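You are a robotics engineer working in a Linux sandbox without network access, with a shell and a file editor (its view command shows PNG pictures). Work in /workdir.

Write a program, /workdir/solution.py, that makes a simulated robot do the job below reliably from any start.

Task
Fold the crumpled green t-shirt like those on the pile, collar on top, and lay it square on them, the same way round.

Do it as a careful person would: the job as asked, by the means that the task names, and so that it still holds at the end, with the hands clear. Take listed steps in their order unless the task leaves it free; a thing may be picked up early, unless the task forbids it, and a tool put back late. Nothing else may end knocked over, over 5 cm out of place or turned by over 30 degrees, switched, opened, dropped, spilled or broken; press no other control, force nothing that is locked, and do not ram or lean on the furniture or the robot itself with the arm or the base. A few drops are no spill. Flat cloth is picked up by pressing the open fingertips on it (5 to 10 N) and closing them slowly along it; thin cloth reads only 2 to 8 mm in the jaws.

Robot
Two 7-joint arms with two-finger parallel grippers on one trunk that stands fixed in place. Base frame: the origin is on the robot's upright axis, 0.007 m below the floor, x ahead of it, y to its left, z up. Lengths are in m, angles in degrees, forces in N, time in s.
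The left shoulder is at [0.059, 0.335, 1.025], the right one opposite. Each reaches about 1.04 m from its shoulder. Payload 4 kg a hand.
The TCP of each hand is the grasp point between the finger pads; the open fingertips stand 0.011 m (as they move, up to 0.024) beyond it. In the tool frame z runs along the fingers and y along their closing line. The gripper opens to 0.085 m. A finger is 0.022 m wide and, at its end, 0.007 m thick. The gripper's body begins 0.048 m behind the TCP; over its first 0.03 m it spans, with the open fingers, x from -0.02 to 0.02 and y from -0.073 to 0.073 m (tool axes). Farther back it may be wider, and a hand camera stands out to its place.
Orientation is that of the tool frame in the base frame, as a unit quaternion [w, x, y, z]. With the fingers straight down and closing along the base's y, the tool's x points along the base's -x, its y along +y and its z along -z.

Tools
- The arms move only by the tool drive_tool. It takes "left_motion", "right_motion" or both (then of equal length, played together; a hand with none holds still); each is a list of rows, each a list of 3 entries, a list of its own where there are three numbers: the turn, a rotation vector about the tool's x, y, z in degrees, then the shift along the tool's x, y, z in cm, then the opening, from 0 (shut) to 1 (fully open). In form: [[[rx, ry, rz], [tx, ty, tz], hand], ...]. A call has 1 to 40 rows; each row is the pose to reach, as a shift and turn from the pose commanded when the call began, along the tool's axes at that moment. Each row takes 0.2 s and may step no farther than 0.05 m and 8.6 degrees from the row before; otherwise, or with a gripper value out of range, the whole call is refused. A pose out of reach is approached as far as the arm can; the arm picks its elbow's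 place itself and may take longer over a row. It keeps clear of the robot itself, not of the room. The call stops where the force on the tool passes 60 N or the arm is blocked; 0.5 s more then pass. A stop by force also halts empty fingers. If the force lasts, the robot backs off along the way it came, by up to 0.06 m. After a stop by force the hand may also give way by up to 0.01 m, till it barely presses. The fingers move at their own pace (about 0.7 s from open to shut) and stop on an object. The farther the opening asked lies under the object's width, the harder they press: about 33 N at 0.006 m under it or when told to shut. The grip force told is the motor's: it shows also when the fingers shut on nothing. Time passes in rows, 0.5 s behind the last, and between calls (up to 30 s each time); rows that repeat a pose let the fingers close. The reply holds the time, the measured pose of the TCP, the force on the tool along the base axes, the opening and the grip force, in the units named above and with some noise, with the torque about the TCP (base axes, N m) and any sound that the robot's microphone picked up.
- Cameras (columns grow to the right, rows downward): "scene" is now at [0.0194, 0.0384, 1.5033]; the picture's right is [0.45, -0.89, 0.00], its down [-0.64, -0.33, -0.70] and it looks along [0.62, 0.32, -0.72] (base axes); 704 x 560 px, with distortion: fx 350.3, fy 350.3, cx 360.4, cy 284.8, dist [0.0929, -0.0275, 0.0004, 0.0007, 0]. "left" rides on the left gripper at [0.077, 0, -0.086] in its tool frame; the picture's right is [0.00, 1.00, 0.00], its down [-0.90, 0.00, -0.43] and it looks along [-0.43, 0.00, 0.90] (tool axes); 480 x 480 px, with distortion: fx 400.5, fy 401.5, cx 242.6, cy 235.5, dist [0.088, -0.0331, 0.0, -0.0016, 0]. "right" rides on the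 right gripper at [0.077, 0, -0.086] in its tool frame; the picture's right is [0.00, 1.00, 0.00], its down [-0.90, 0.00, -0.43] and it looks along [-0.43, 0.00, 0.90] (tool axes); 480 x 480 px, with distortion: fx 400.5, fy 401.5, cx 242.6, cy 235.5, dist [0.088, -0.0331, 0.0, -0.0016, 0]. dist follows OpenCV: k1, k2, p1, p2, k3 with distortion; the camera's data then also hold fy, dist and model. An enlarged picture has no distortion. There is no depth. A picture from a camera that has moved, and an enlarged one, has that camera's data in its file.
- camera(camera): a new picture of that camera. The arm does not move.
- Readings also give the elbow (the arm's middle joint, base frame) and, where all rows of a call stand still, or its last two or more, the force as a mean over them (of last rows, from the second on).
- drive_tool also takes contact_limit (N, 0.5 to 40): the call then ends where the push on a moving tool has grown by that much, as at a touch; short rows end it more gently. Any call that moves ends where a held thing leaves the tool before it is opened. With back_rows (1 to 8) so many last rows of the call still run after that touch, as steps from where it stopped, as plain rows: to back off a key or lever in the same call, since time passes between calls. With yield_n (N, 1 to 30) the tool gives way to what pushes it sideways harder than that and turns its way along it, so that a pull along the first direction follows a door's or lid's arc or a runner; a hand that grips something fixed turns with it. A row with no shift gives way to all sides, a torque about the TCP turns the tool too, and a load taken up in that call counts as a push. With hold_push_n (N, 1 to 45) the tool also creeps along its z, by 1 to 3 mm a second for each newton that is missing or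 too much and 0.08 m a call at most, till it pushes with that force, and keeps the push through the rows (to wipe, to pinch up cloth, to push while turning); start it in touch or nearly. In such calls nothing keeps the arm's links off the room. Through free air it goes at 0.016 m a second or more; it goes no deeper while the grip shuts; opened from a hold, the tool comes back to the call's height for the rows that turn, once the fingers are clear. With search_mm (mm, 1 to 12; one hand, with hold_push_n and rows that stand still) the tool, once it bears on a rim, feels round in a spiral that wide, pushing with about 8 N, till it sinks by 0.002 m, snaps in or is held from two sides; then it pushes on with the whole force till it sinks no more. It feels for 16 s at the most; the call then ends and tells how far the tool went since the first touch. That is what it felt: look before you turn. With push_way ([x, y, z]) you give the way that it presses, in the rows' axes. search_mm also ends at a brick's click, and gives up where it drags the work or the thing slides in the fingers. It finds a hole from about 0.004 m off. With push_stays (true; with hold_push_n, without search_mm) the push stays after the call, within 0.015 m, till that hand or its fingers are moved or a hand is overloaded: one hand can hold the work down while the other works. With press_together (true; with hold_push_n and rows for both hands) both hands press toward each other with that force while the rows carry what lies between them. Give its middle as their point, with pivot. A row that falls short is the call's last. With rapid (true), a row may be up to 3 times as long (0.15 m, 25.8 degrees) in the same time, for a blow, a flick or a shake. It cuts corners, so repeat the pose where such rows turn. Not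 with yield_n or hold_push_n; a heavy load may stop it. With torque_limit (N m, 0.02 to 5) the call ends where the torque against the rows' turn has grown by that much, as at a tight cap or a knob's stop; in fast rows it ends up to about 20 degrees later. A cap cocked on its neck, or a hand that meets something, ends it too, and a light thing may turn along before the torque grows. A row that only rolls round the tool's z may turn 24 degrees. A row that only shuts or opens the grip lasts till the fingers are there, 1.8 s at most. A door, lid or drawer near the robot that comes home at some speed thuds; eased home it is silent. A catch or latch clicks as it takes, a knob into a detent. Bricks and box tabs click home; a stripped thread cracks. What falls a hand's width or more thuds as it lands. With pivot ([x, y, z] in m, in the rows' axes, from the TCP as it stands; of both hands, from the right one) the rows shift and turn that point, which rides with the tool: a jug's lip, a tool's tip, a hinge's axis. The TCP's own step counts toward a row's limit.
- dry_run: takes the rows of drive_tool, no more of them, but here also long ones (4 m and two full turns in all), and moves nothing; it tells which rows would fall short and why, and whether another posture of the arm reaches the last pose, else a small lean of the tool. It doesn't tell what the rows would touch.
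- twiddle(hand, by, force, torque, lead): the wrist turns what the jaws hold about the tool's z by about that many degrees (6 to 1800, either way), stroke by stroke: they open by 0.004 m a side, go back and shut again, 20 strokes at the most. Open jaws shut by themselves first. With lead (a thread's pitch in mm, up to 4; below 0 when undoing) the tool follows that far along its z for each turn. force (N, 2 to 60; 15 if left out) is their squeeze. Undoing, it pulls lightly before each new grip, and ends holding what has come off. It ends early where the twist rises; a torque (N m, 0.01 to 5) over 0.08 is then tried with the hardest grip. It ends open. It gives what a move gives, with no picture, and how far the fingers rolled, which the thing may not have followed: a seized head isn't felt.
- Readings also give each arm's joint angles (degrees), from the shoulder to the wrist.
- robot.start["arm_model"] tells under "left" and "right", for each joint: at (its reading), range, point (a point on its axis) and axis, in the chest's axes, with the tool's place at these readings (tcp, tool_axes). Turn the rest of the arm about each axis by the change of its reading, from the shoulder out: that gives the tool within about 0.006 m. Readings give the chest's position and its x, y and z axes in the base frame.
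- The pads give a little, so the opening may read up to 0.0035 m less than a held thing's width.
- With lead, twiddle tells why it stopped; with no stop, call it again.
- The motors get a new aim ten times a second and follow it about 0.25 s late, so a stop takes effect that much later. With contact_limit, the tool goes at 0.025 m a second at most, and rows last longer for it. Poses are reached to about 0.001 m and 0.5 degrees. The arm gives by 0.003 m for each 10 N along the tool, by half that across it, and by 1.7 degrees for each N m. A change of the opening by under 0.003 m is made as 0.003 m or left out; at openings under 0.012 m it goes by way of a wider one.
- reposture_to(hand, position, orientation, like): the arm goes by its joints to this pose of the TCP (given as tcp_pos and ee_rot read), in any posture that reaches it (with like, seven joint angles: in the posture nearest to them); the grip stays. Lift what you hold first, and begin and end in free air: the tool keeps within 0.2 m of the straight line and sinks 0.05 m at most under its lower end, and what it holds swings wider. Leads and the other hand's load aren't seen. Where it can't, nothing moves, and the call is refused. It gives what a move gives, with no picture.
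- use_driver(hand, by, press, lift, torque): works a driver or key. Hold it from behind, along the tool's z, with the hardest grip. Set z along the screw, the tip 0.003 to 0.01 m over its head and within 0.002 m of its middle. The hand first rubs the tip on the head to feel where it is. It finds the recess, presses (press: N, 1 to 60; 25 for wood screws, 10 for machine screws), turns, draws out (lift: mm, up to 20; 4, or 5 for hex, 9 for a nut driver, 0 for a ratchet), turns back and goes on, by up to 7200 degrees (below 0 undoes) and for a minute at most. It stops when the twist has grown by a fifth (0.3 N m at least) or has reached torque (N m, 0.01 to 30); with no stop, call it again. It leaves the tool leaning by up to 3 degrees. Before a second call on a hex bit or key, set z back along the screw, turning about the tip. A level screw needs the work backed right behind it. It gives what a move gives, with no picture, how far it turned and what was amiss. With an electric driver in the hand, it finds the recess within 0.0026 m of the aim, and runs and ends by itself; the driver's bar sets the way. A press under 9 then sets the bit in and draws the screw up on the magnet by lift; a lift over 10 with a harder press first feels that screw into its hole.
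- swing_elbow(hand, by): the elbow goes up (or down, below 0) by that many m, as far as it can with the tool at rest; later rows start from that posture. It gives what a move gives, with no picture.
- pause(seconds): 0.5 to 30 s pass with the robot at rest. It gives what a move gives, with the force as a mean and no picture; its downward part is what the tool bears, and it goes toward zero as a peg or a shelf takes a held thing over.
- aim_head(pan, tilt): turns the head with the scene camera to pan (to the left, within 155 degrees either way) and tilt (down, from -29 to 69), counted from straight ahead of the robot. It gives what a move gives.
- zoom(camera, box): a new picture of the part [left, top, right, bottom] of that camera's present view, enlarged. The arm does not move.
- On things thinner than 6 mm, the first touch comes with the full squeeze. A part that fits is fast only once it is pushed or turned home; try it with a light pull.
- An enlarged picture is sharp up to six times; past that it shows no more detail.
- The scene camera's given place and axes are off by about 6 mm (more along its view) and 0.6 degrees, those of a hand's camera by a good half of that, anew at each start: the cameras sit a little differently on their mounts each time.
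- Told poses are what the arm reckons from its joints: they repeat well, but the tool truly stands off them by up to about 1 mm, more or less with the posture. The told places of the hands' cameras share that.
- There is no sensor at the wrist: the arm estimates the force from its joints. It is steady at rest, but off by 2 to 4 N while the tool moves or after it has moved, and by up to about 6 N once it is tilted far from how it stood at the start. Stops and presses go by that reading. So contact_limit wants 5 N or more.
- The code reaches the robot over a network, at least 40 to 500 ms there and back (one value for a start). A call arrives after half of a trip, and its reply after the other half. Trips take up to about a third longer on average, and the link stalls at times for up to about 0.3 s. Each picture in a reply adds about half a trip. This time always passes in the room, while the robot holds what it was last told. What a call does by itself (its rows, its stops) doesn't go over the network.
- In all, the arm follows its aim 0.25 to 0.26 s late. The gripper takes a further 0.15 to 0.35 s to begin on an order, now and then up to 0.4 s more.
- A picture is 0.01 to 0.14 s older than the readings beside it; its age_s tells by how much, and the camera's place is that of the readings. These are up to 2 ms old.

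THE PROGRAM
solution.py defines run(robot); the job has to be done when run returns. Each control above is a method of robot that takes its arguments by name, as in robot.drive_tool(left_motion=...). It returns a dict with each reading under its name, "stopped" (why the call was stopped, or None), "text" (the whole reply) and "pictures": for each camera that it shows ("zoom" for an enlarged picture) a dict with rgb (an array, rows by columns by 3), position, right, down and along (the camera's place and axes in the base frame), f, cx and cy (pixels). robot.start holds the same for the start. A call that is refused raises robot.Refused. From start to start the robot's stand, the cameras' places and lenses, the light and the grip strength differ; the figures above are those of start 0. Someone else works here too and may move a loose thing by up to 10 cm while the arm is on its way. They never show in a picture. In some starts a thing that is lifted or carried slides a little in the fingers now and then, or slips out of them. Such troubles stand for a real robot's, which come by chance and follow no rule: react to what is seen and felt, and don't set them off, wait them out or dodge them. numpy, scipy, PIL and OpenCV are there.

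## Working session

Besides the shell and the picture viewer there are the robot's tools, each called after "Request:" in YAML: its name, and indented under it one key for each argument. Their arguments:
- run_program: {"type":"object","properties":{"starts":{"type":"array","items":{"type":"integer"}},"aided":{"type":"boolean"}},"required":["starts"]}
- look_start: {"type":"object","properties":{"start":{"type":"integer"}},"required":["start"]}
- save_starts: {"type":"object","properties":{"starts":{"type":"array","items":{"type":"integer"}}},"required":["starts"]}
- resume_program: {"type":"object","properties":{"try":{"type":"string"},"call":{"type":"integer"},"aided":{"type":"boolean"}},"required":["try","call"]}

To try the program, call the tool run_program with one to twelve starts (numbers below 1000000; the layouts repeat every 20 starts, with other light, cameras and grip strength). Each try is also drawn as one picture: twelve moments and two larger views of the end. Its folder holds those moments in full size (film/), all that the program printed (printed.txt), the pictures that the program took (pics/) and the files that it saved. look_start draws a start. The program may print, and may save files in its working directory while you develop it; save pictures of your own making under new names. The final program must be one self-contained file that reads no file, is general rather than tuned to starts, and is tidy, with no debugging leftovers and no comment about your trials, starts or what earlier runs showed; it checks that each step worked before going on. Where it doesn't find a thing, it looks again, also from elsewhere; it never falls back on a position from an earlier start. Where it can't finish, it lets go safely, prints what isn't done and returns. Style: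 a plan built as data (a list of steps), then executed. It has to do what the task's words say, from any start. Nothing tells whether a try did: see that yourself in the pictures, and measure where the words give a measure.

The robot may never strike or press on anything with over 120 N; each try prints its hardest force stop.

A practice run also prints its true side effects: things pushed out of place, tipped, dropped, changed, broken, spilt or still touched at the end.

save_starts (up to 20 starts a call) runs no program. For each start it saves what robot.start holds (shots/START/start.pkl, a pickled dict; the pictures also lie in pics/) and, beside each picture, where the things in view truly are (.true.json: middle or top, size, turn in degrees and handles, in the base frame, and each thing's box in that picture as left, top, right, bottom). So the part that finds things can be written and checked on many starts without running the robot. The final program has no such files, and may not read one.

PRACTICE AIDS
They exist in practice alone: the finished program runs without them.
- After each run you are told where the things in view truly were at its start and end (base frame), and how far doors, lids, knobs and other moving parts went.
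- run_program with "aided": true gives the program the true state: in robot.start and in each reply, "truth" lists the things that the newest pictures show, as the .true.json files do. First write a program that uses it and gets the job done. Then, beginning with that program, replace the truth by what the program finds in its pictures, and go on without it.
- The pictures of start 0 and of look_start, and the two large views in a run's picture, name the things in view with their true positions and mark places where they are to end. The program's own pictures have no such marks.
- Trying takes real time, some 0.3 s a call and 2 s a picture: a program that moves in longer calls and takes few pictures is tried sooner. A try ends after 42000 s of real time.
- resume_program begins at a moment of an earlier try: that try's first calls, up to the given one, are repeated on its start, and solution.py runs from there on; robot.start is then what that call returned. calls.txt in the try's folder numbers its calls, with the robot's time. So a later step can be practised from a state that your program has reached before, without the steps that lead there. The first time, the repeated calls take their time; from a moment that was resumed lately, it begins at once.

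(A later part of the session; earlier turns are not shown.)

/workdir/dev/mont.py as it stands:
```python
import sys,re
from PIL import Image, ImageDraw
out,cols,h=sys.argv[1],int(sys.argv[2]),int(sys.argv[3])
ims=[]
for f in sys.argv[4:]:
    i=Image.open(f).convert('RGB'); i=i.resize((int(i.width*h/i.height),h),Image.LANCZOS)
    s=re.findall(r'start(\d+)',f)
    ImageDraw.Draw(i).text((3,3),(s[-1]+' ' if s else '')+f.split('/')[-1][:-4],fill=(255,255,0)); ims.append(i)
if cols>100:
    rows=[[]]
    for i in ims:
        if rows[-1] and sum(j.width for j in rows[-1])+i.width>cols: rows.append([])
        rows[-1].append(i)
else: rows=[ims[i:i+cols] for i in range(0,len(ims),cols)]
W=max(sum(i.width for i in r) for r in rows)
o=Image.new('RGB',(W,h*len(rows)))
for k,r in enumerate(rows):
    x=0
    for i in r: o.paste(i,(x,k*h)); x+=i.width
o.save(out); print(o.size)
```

Request:
run_program:
  starts: [1,2,5,10,11,13,14,19,0,3,12,7]
  aided: true

```text
start 1: the program ran to its end; ended at 294 s after 107 calls; force stops 0; side effects: none; picture: runs/008_start1/film.png
truly, at the start (base frame, m): green t-shirt middle [0.694, -0.329, 0.768], its own corners (two of the hem, then the upper outer ends) [[0.66, -0.316, 0.74], [0.672, -0.258, 0.74], [0.651, -0.295, 0.762], [0.729, -0.33, 0.74]], the middle of its top edge [0.73, -0.267, 0.741], 21% lying open
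truly, at the end (base frame, m): green t-shirt middle [0.693, -0.721, 0.793], its own corners (two of the hem, then the upper outer ends) [[0.731, -0.667, 0.794], [0.714, -0.703, 0.781], [0.825, -0.791, 0.748], [0.774, -0.627, 0.771]], the middle of its top edge [0.774, -0.762, 0.768], 29% lying open

start 2: the program ran to its end; ended at 263 s after 87 calls; force stops 0; side effects: none; picture: runs/008_start2/film.png
truly, at the start (base frame, m): green t-shirt middle [0.687, -0.322, 0.76], its own corners (two of the hem, then the upper outer ends) [[0.652, -0.309, 0.732], [0.664, -0.251, 0.732], [0.644, -0.288, 0.753], [0.721, -0.322, 0.732]], the middle of its top edge [0.723, -0.259, 0.733], 21% lying open
truly, at the end (base frame, m): green t-shirt middle [0.643, -0.349, 0.748], its own corners (two of the hem, then the upper outer ends) [[0.744, -0.381, 0.732], [0.552, -0.455, 0.753], [0.693, -0.402, 0.745], [0.592, -0.375, 0.756]], the middle of its top edge [0.695, -0.42, 0.732], 24% lying open; folded green t-shirt middle [0.656, -0.694, 0.761], turned -91.0 degrees; folded green t-shirt middle [0.666, -0.702, 0.74], turned -93.0 degrees
Setback('the fingers shut on nothing')

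start 5: the program ran to its end; ended at 265 s after 92 calls; force stops 0; side effects: none; picture: runs/008_start5/film.png
truly, at the start (base frame, m): green t-shirt middle [0.711, -0.272, 0.763], its own corners (two of the hem, then the upper outer ends) [[0.676, -0.261, 0.734], [0.685, -0.203, 0.735], [0.667, -0.24, 0.756], [0.746, -0.272, 0.735]], the middle of its top edge [0.744, -0.208, 0.736], 21% lying open
truly, at the end (base frame, m): green t-shirt middle [0.686, -0.619, 0.773], its own corners (two of the hem, then the upper outer ends) [[0.76, -0.529, 0.734], [0.712, -0.749, 0.782], [0.752, -0.586, 0.755], [0.772, -0.577, 0.736]], the middle of its top edge [0.767, -0.634, 0.777], 30% lying open

start 10: the program ran to its end; ended at 55 s after 21 calls; force stops 0; side effects: none; picture: runs/008_start10/film.png
truly, at the start (base frame, m): green t-shirt middle [0.69, -0.316, 0.777], its own corners (two of the hem, then the upper outer ends) [[0.656, -0.303, 0.749], [0.668, -0.246, 0.749], [0.647, -0.282, 0.77], [0.724, -0.318, 0.749]], the middle of its top edge [0.726, -0.254, 0.75], 21% lying open; folded green t-shirt middle [0.655, -0.688, 0.779], turned -91.0 degrees; folded green t-shirt middle [0.665, -0.697, 0.757], turned -94.0 degrees
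truly, at the end (base frame, m): green t-shirt middle [0.69, -0.316, 0.777], its own corners (two of the hem, then the upper outer ends) [[0.656, -0.303, 0.749], [0.668, -0.246, 0.749], [0.647, -0.282, 0.77], [0.724, -0.318, 0.749]], the middle of its top edge [0.726, -0.254, 0.75], 21% lying open; folded green t-shirt middle [0.655, -0.688, 0.779], turned -91.0 degrees; folded green t-shirt middle [0.665, -0.697, 0.757], turned -94.0 degrees
Setback('a move was stopped: stopped in row 3 (right hand): the held thing left the tool; the comman

start 11: the program ran to its end; ended at 197 s after 73 calls; force stops 0; side effects: none; picture: runs/008_start11/film.png
truly, at the start (base frame, m): green t-shirt middle [0.681, -0.318, 0.772], its own corners (two of the hem, then the upper outer ends) [[0.647, -0.305, 0.743], [0.658, -0.247, 0.744], [0.638, -0.284, 0.765], [0.715, -0.319, 0.743]], the middle of its top edge [0.717, -0.255, 0.744], 21% lying open
truly, at the end (base frame, m): green t-shirt middle [0.735, -0.069, 0.747], its own corners (two of the hem, then the upper outer ends) [[0.548, -0.117, 0.754], [0.842, -0.137, 0.76], [0.994, -0.077, 0.748], [0.555, 0.097, 0.748]], the middle of its top edge [0.801, 0.1, 0.744], 75% lying open

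start 13: the program ran to its end; ended at 55 s after 21 calls; force stops 0; side effects: none; picture: runs/008_start13/film.png
truly, at the start (base frame, m): green t-shirt middle [0.707, -0.26, 0.773], its own corners (two of the hem, then the upper outer ends) [[0.671, -0.251, 0.744], [0.678, -0.192, 0.744], [0.661, -0.23, 0.766], [0.741, -0.259, 0.744]], the middle of its top edge [0.737, -0.195, 0.745], 21% lying open; folded green t-shirt middle [0.707, -0.634, 0.774], turned -86.0 degrees; folded green t-shirt middle [0.718, -0.641, 0.753], turned -89.0 degrees
truly, at the end (base frame, m): green t-shirt middle [0.707, -0.26, 0.773], its own corners (two of the hem, then the upper outer ends) [[0.671, -0.251, 0.744], [0.678, -0.192, 0.744], [0.661, -0.23, 0.766], [0.741, -0.259, 0.744]], the middle of its top edge [0.737, -0.195, 0.745], 21% lying open; folded green t-shirt middle [0.707, -0.634, 0.774], turned -86.0 degrees; folded green t-shirt middle [0.718, -0.641, 0.753], turned -89.0 degrees
Setback('the fingers shut on nothing')

start 14: the program ran to its end; ended at 265 s after 93 calls; force stops 0; side effects: none; picture: runs/008_start14/film.png
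truly, at the start (base frame, m): green t-shirt middle [0.707, -0.069, 0.779], its own corners (two of the hem, then the upper outer ends) [[0.672, -0.058, 0.751], [0.681, 0.001, 0.751], [0.663, -0.037, 0.772], [0.742, -0.068, 0.751]], the middle of its top edge [0.74, -0.005, 0.752], 21% lying open; folded green t-shirt middle [0.692, -0.442, 0.781], turned -88.0 degrees; folded green t-shirt middle [0.702, -0.45, 0.759], turned -91.0 degrees
truly, at the end (base frame, m): green t-shirt middle [0.705, -0.448, 0.812], its own corners (two of the hem, then the upper outer ends) [[0.623, -0.354, 0.778], [0.739, -0.447, 0.816], [0.699, -0.392, 0.818], [0.74, -0.437, 0.839]], the middle of its top edge [0.759, -0.437, 0.836], 15% lying open; pepper packet middle [0.085, -0.809, 0.805], turned -1.0 degrees; salt packet middle [0.08, -0.806, 0.801], turned 3.0 degrees; salt packet middle [0.086, -0.813, 0.793], turned 2.0 degrees; packet caddy middle [0.081, -0.81, 0.799], turned 0.0 degrees; croissant middle [0.22, -0.994, 0.803]

start 19: the program ran to its end; ended at 249 s after 97 calls; force stops 0; side effects: none; picture: runs/008_start19/film.png
truly, at the start (base frame, m): green t-shirt middle [0.759, 0.028, 0.778], its own corners (two of the hem, then the upper outer ends) [[0.723, 0.036, 0.75], [0.728, 0.095, 0.75], [0.712, 0.056, 0.771], [0.793, 0.03, 0.75]], the middle of its top edge [0.787, 0.094, 0.751], 21% lying open
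truly, at the end (base frame, m): green t-shirt middle [0.747, -0.321, 0.801], its own corners (two of the hem, then the upper outer ends) [[0.701, -0.209, 0.75], [0.852, -0.365, 0.791], [0.764, -0.265, 0.803], [0.813, -0.238, 0.768]], the middle of its top edge [0.844, -0.294, 0.793], 27% lying open; pepper packet middle [0.19, -0.754, 0.804], turned 3.0 degrees; salt packet middle [0.184, -0.751, 0.8], turned 7.0 degrees; pepper packet middle [0.184, -0.759, 0.796], turned 7.0 degrees; packet caddy middle [0.185, -0.755, 0.798], turned 4.0 degrees; salt packet middle [0.19, -0.758, 0.792], turned 6.0 degrees; croissant middle [0.336, -0.929, 0.802]

start 0: the program ran to its end; ended at 159 s after 57 calls; force stops 0; side effects: ts shirt is still touched; picture: runs/008_start0/film.png
truly, at the start (base frame, m): green t-shirt middle [0.694, 0.309, 0.777], its own corners (two of the hem, then the upper outer ends) [[0.662, 0.291, 0.749], [0.626, 0.337, 0.749], [0.641, 0.298, 0.77], [0.717, 0.335, 0.749]], the middle of its top edge [0.67, 0.377, 0.75], 21% lying open
truly, at the end (base frame, m): green t-shirt middle [0.764, 0.152, 0.869], its own corners (two of the hem, then the upper outer ends) [[0.842, 0.268, 0.762], [0.836, 0.194, 0.788], [0.773, 0.161, 1.127], [0.783, 0.131, 0.761]], the middle of its top edge [0.832, 0.119, 0.901], 17% lying open; folded green t-shirt middle [0.957, 0.044, 0.779], turned -41.0 degrees
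Setback('a move was stopped: stopped in row 16 (left hand): the held thing left the tool; the comman

start 3: the program ran to its end; ended at 230 s after 83 calls; force stops 0; side effects: none; picture: runs/008_start3/film.png
truly, at the start (base frame, m): green t-shirt middle [0.668, 0.363, 0.776], its own corners (two of the hem, then the upper outer ends) [[0.637, 0.343, 0.747], [0.598, 0.387, 0.748], [0.615, 0.349, 0.769], [0.689, 0.39, 0.747]], the middle of its top edge [0.64, 0.429, 0.748], 21% lying open
truly, at the end (base frame, m): green t-shirt middle [0.925, 0.147, 0.797], its own corners (two of the hem, then the upper outer ends) [[0.844, 0.199, 0.748], [0.986, 0.166, 0.795], [0.939, 0.191, 0.8], [0.843, 0.3, 0.753]], the middle of its top edge [1.032, 0.169, 0.789], 28% lying open; juice bottle middle [-0.023, 0.851, 0.794], turned -39.0 degrees

start 12: the program ran to its end; ended at 233 s after 84 calls; force stops 0; side effects: none; picture: runs/008_start12/film.png
truly, at the start (base frame, m): green t-shirt middle [0.673, 0.373, 0.774], its own corners (two of the hem, then the upper outer ends) [[0.642, 0.354, 0.746], [0.603, 0.398, 0.746], [0.62, 0.36, 0.767], [0.695, 0.4, 0.746]], the middle of its top edge [0.645, 0.44, 0.747], 21% lying open
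truly, at the end (base frame, m): green t-shirt middle [0.877, 0.175, 0.78], its own corners (two of the hem, then the upper outer ends) [[0.866, 0.243, 0.746], [0.813, 0.247, 0.746], [0.929, 0.21, 0.787], [0.881, 0.224, 0.745]], the middle of its top edge [1.026, 0.223, 0.783], 33% lying open; juice bottle middle [-0.019, 0.859, 0.792], turned -39.0 degrees

start 7: the program ran to its end; ended at 55 s after 21 calls; force stops 0; side effects: ts shirt is still touched; picture: runs/008_start7/film.png
truly, at the start (base frame, m): green t-shirt middle [0.804, 0.162, 0.762], its own corners (two of the hem, then the upper outer ends) [[0.77, 0.148, 0.734], [0.74, 0.199, 0.734], [0.75, 0.158, 0.755], [0.831, 0.184, 0.734]], the middle of its top edge [0.789, 0.232, 0.735], 21% lying open
truly, at the end (base frame, m): green t-shirt middle [0.805, 0.162, 0.762], its own corners (two of the hem, then the upper outer ends) [[0.77, 0.148, 0.734], [0.74, 0.199, 0.734], [0.75, 0.158, 0.755], [0.831, 0.184, 0.734]], the middle of its top edge [0.789, 0.232, 0.735], 21% lying open; folded green t-shirt middle [1.031, -0.136, 0.764], turned -49.0 degrees; folded green t-shirt middle [1.044, -0.134, 0.742], turned -51.0 degrees
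Setback('the fingers shut on nothing')
```

```bash
cd /workdir; for s in 1 2 5 10 11 13 14 19 0 3 12 7; do echo -n "$s: "; ls runs/008_start$s | grep '^d' | sed 's/.jpg//; s/^d[0-9]*_//' | tr '\n' ' '; echo; done; python dev/mont.py pics/m1.png 1950 300 $(for s in 1 5 14 19 3 12; do ls runs/008_start$s/d*{flat,strip,package,final}.jpg; done)
```

```text
1: heap rope rope rope rope air open air open air flat air strip air package move move final final 
2: heap rope rope air open air open air open air flat air strip air package 
5: heap rope rope air open air open air flat air strip air package move move final final 
10: heap 
11: heap rope rope rope air open air open air open air last 
13: heap 
14: heap rope rope air open air open air flat air strip air package move move final final 
19: heap rope rope rope rope air open air flat air strip air package move move final final 
0: heap rope rope rope rope air open 
3: heap rope rope air open air flat air strip air package move move final final 
12: heap rope rope air open air flat air strip air package move move final final 
7: heap 
(1884, 1500)
```

View /workdir/pics/m1.png

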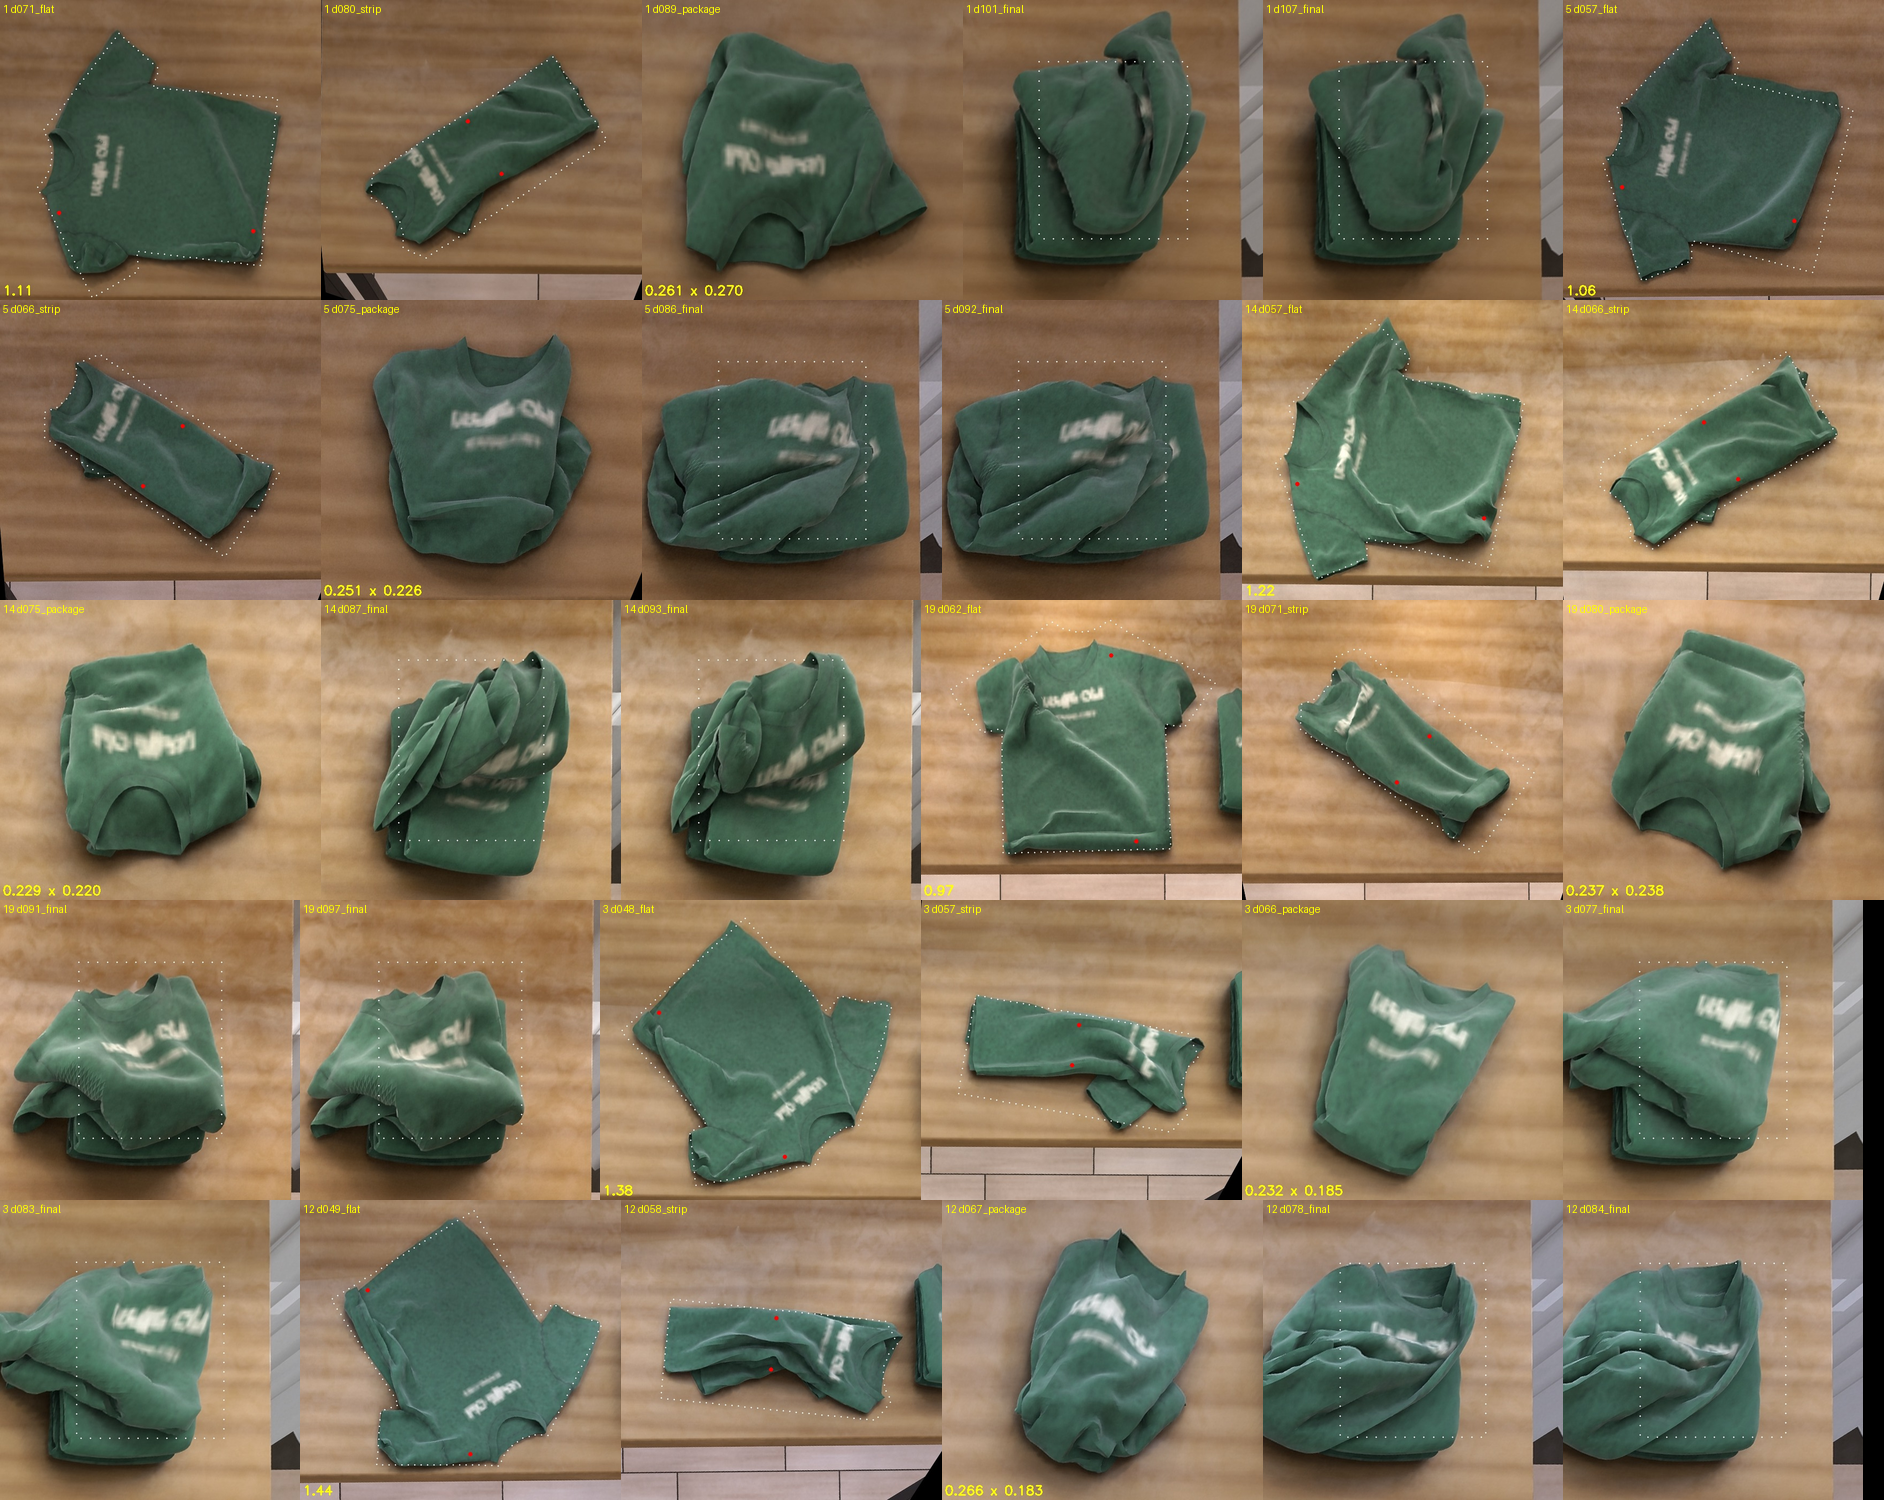

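```bash
cd /workdir; python dev/mont.py pics/m1.png 1950 330 $(for s in 1 5 14 19 3 12; do ls runs/008_start$s/d*air.jpg | tail -3; ls runs/008_start$s/d*move.jpg; done)
```

```text
(1648, 2640)
```

View /workdir/pics/m1.png

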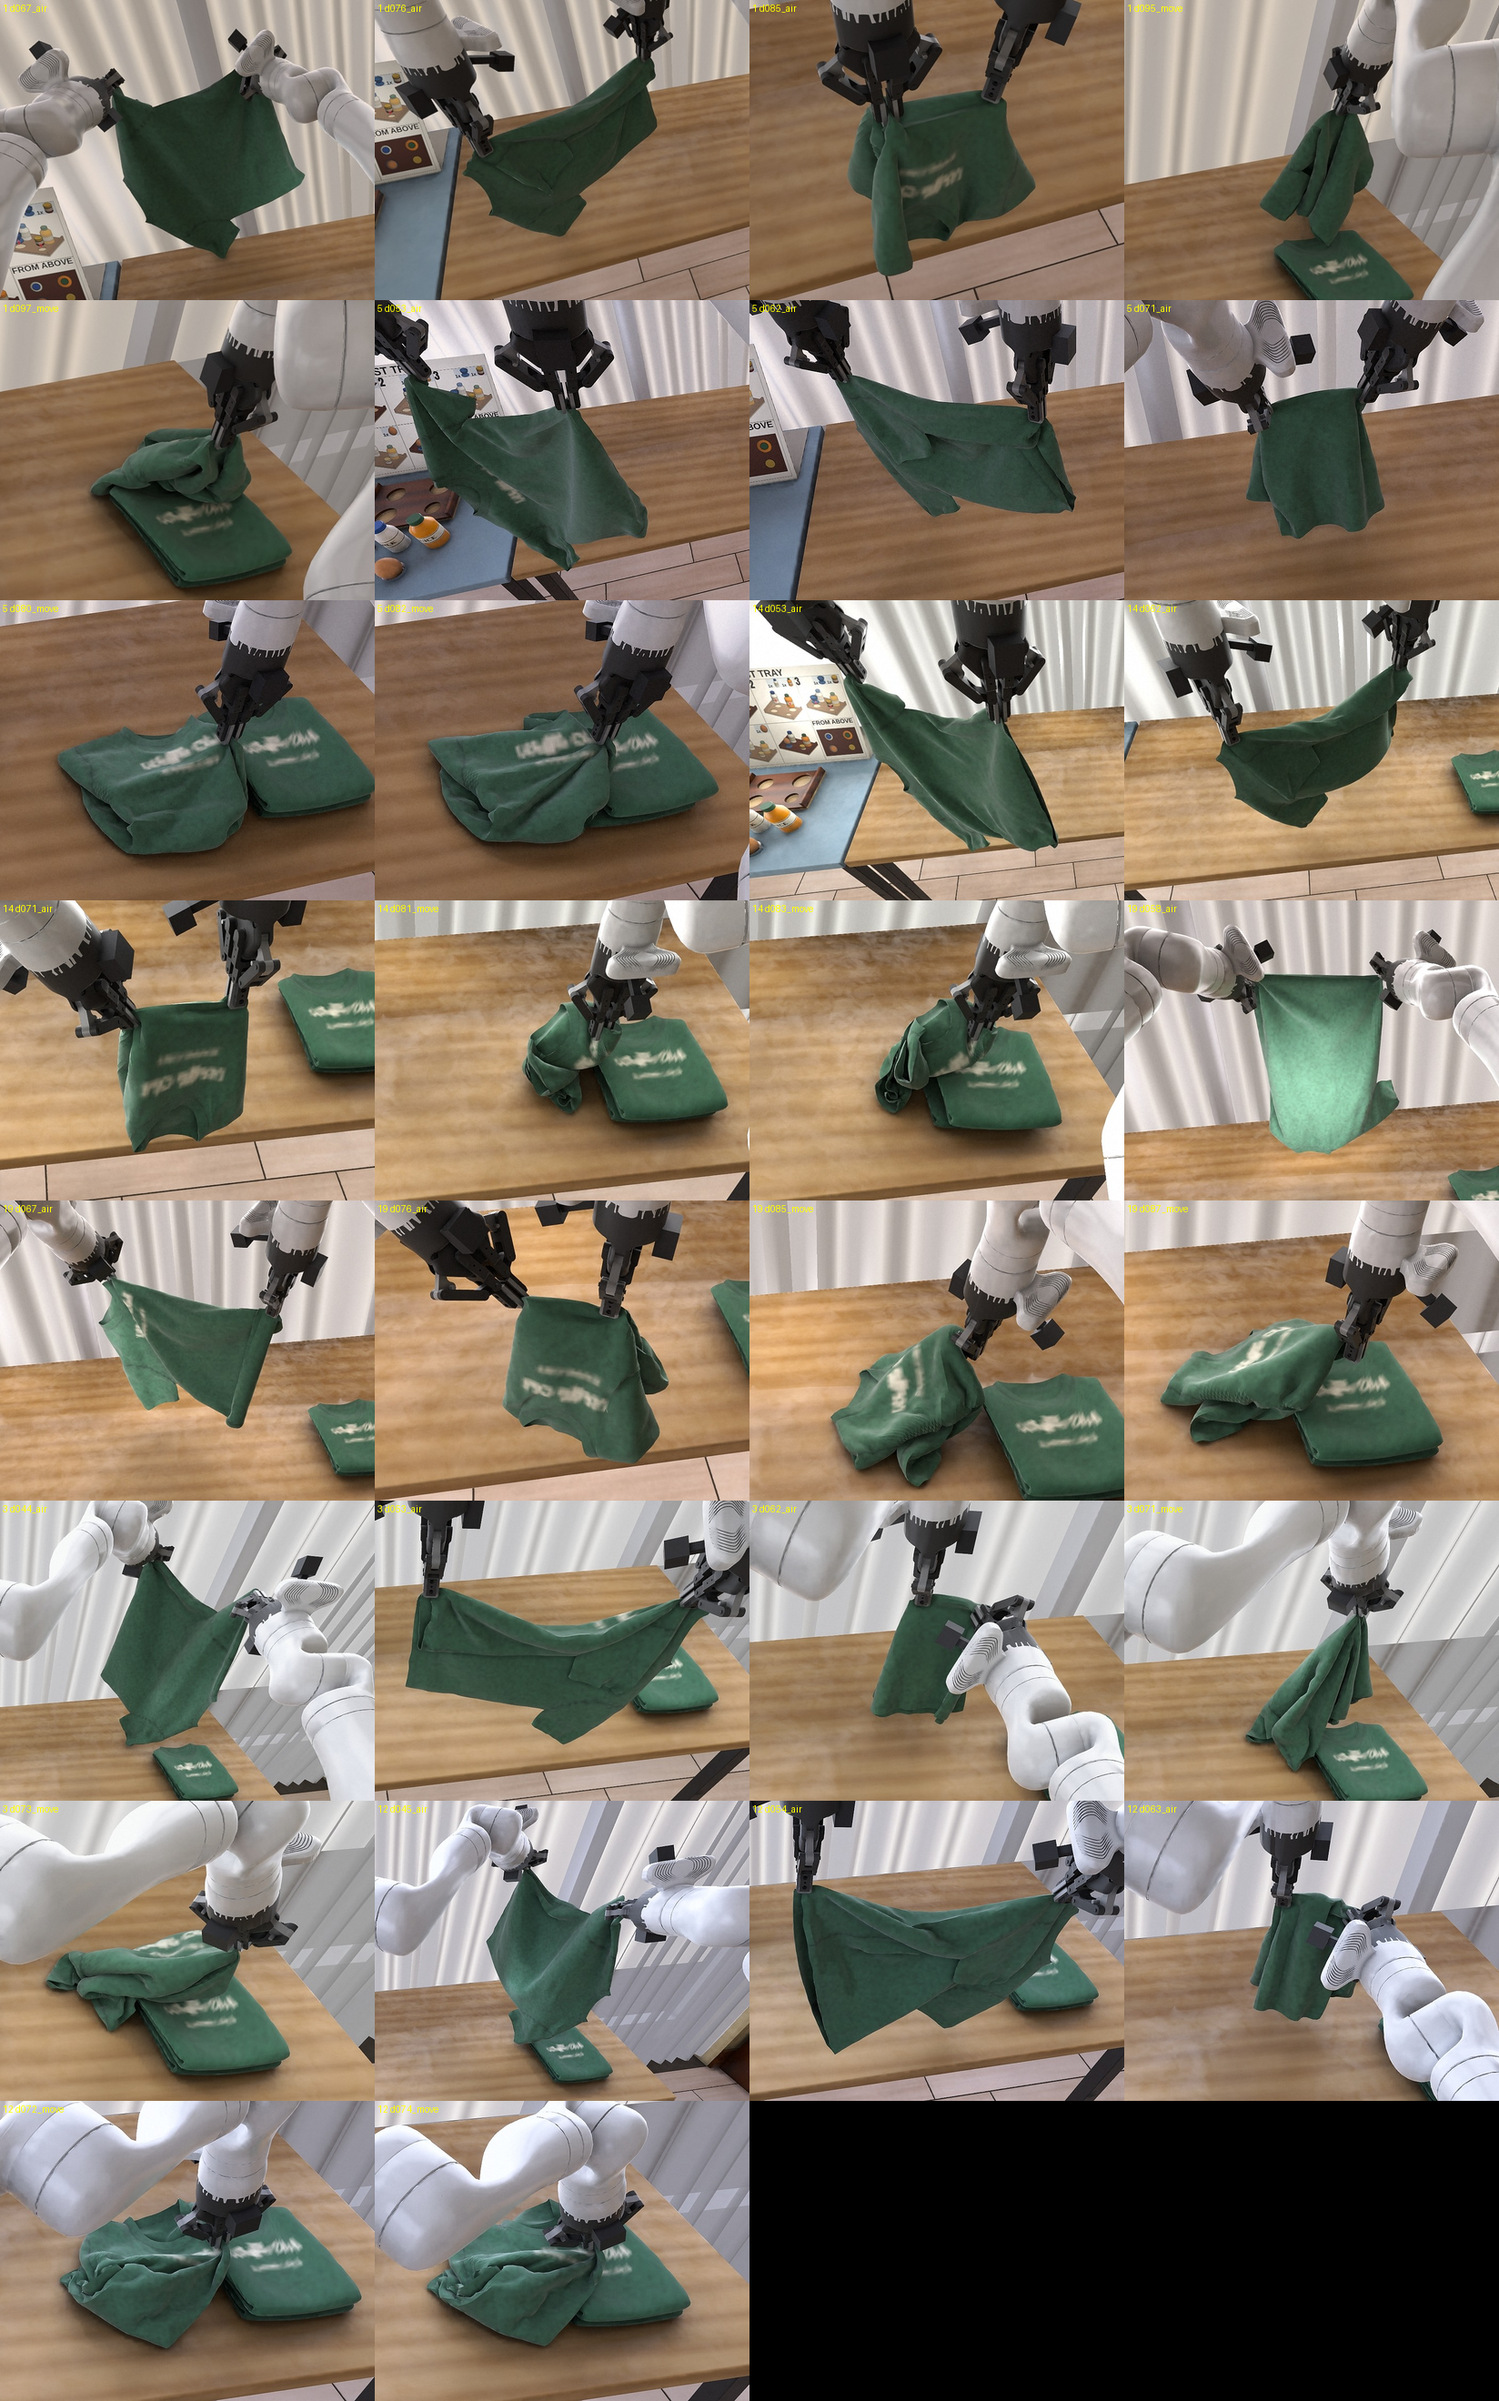

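```bash
cd /workdir; ls dev runs; wc -l dev/*.py
```

```text
dev:
L.py
b.sh
dbg.py
e1.py
e2.py
e3.py
e4.py
e5.py
fake.py
ft.sh
lay.py
lib0.py
mont.py
p1_base.py
p2_vision.py
p2b_shirt.py
p3_arms.py
p4_cell.py
t1.py
t2.py
t3.py
t4.py
t5.py
t6.py
t7.py
u.py

runs:
002_start14
003_start14
005_start0
005_start14
005_start19
005_start5
006_start0
006_start1
006_start10
006_start12
006_start13
006_start14
006_start15
006_start16
006_start2
006_start3
006_start5
006_start7
007_start0
007_start1
007_start10
007_start12
007_start13
007_start14
007_start15
007_start19
007_start2
007_start3
007_start5
007_start7
008_start0
008_start1
008_start10
008_start11
008_start12
008_start13
008_start14
008_start19
008_start2
008_start3
008_start5
008_start7
   10 dev/L.py
   40 dev/dbg.py
   17 dev/e1.py
   48 dev/e2.py
   45 dev/e3.py
   69 dev/e4.py
  206 dev/e5.py
   68 dev/fake.py
   12 dev/lay.py
   96 dev/lib0.py
   20 dev/mont.py
  102 dev/p1_base.py
  188 dev/p2_vision.py
   88 dev/p2b_shirt.py
  238 dev/p3_arms.py
  308 dev/p4_cell.py
    9 dev/t1.py
   21 dev/t2.py
   11 dev/t3.py
   19 dev/t4.py
   20 dev/t5.py
    9 dev/t6.py
   14 dev/t7.py
   19 dev/u.py
 1677 total
```

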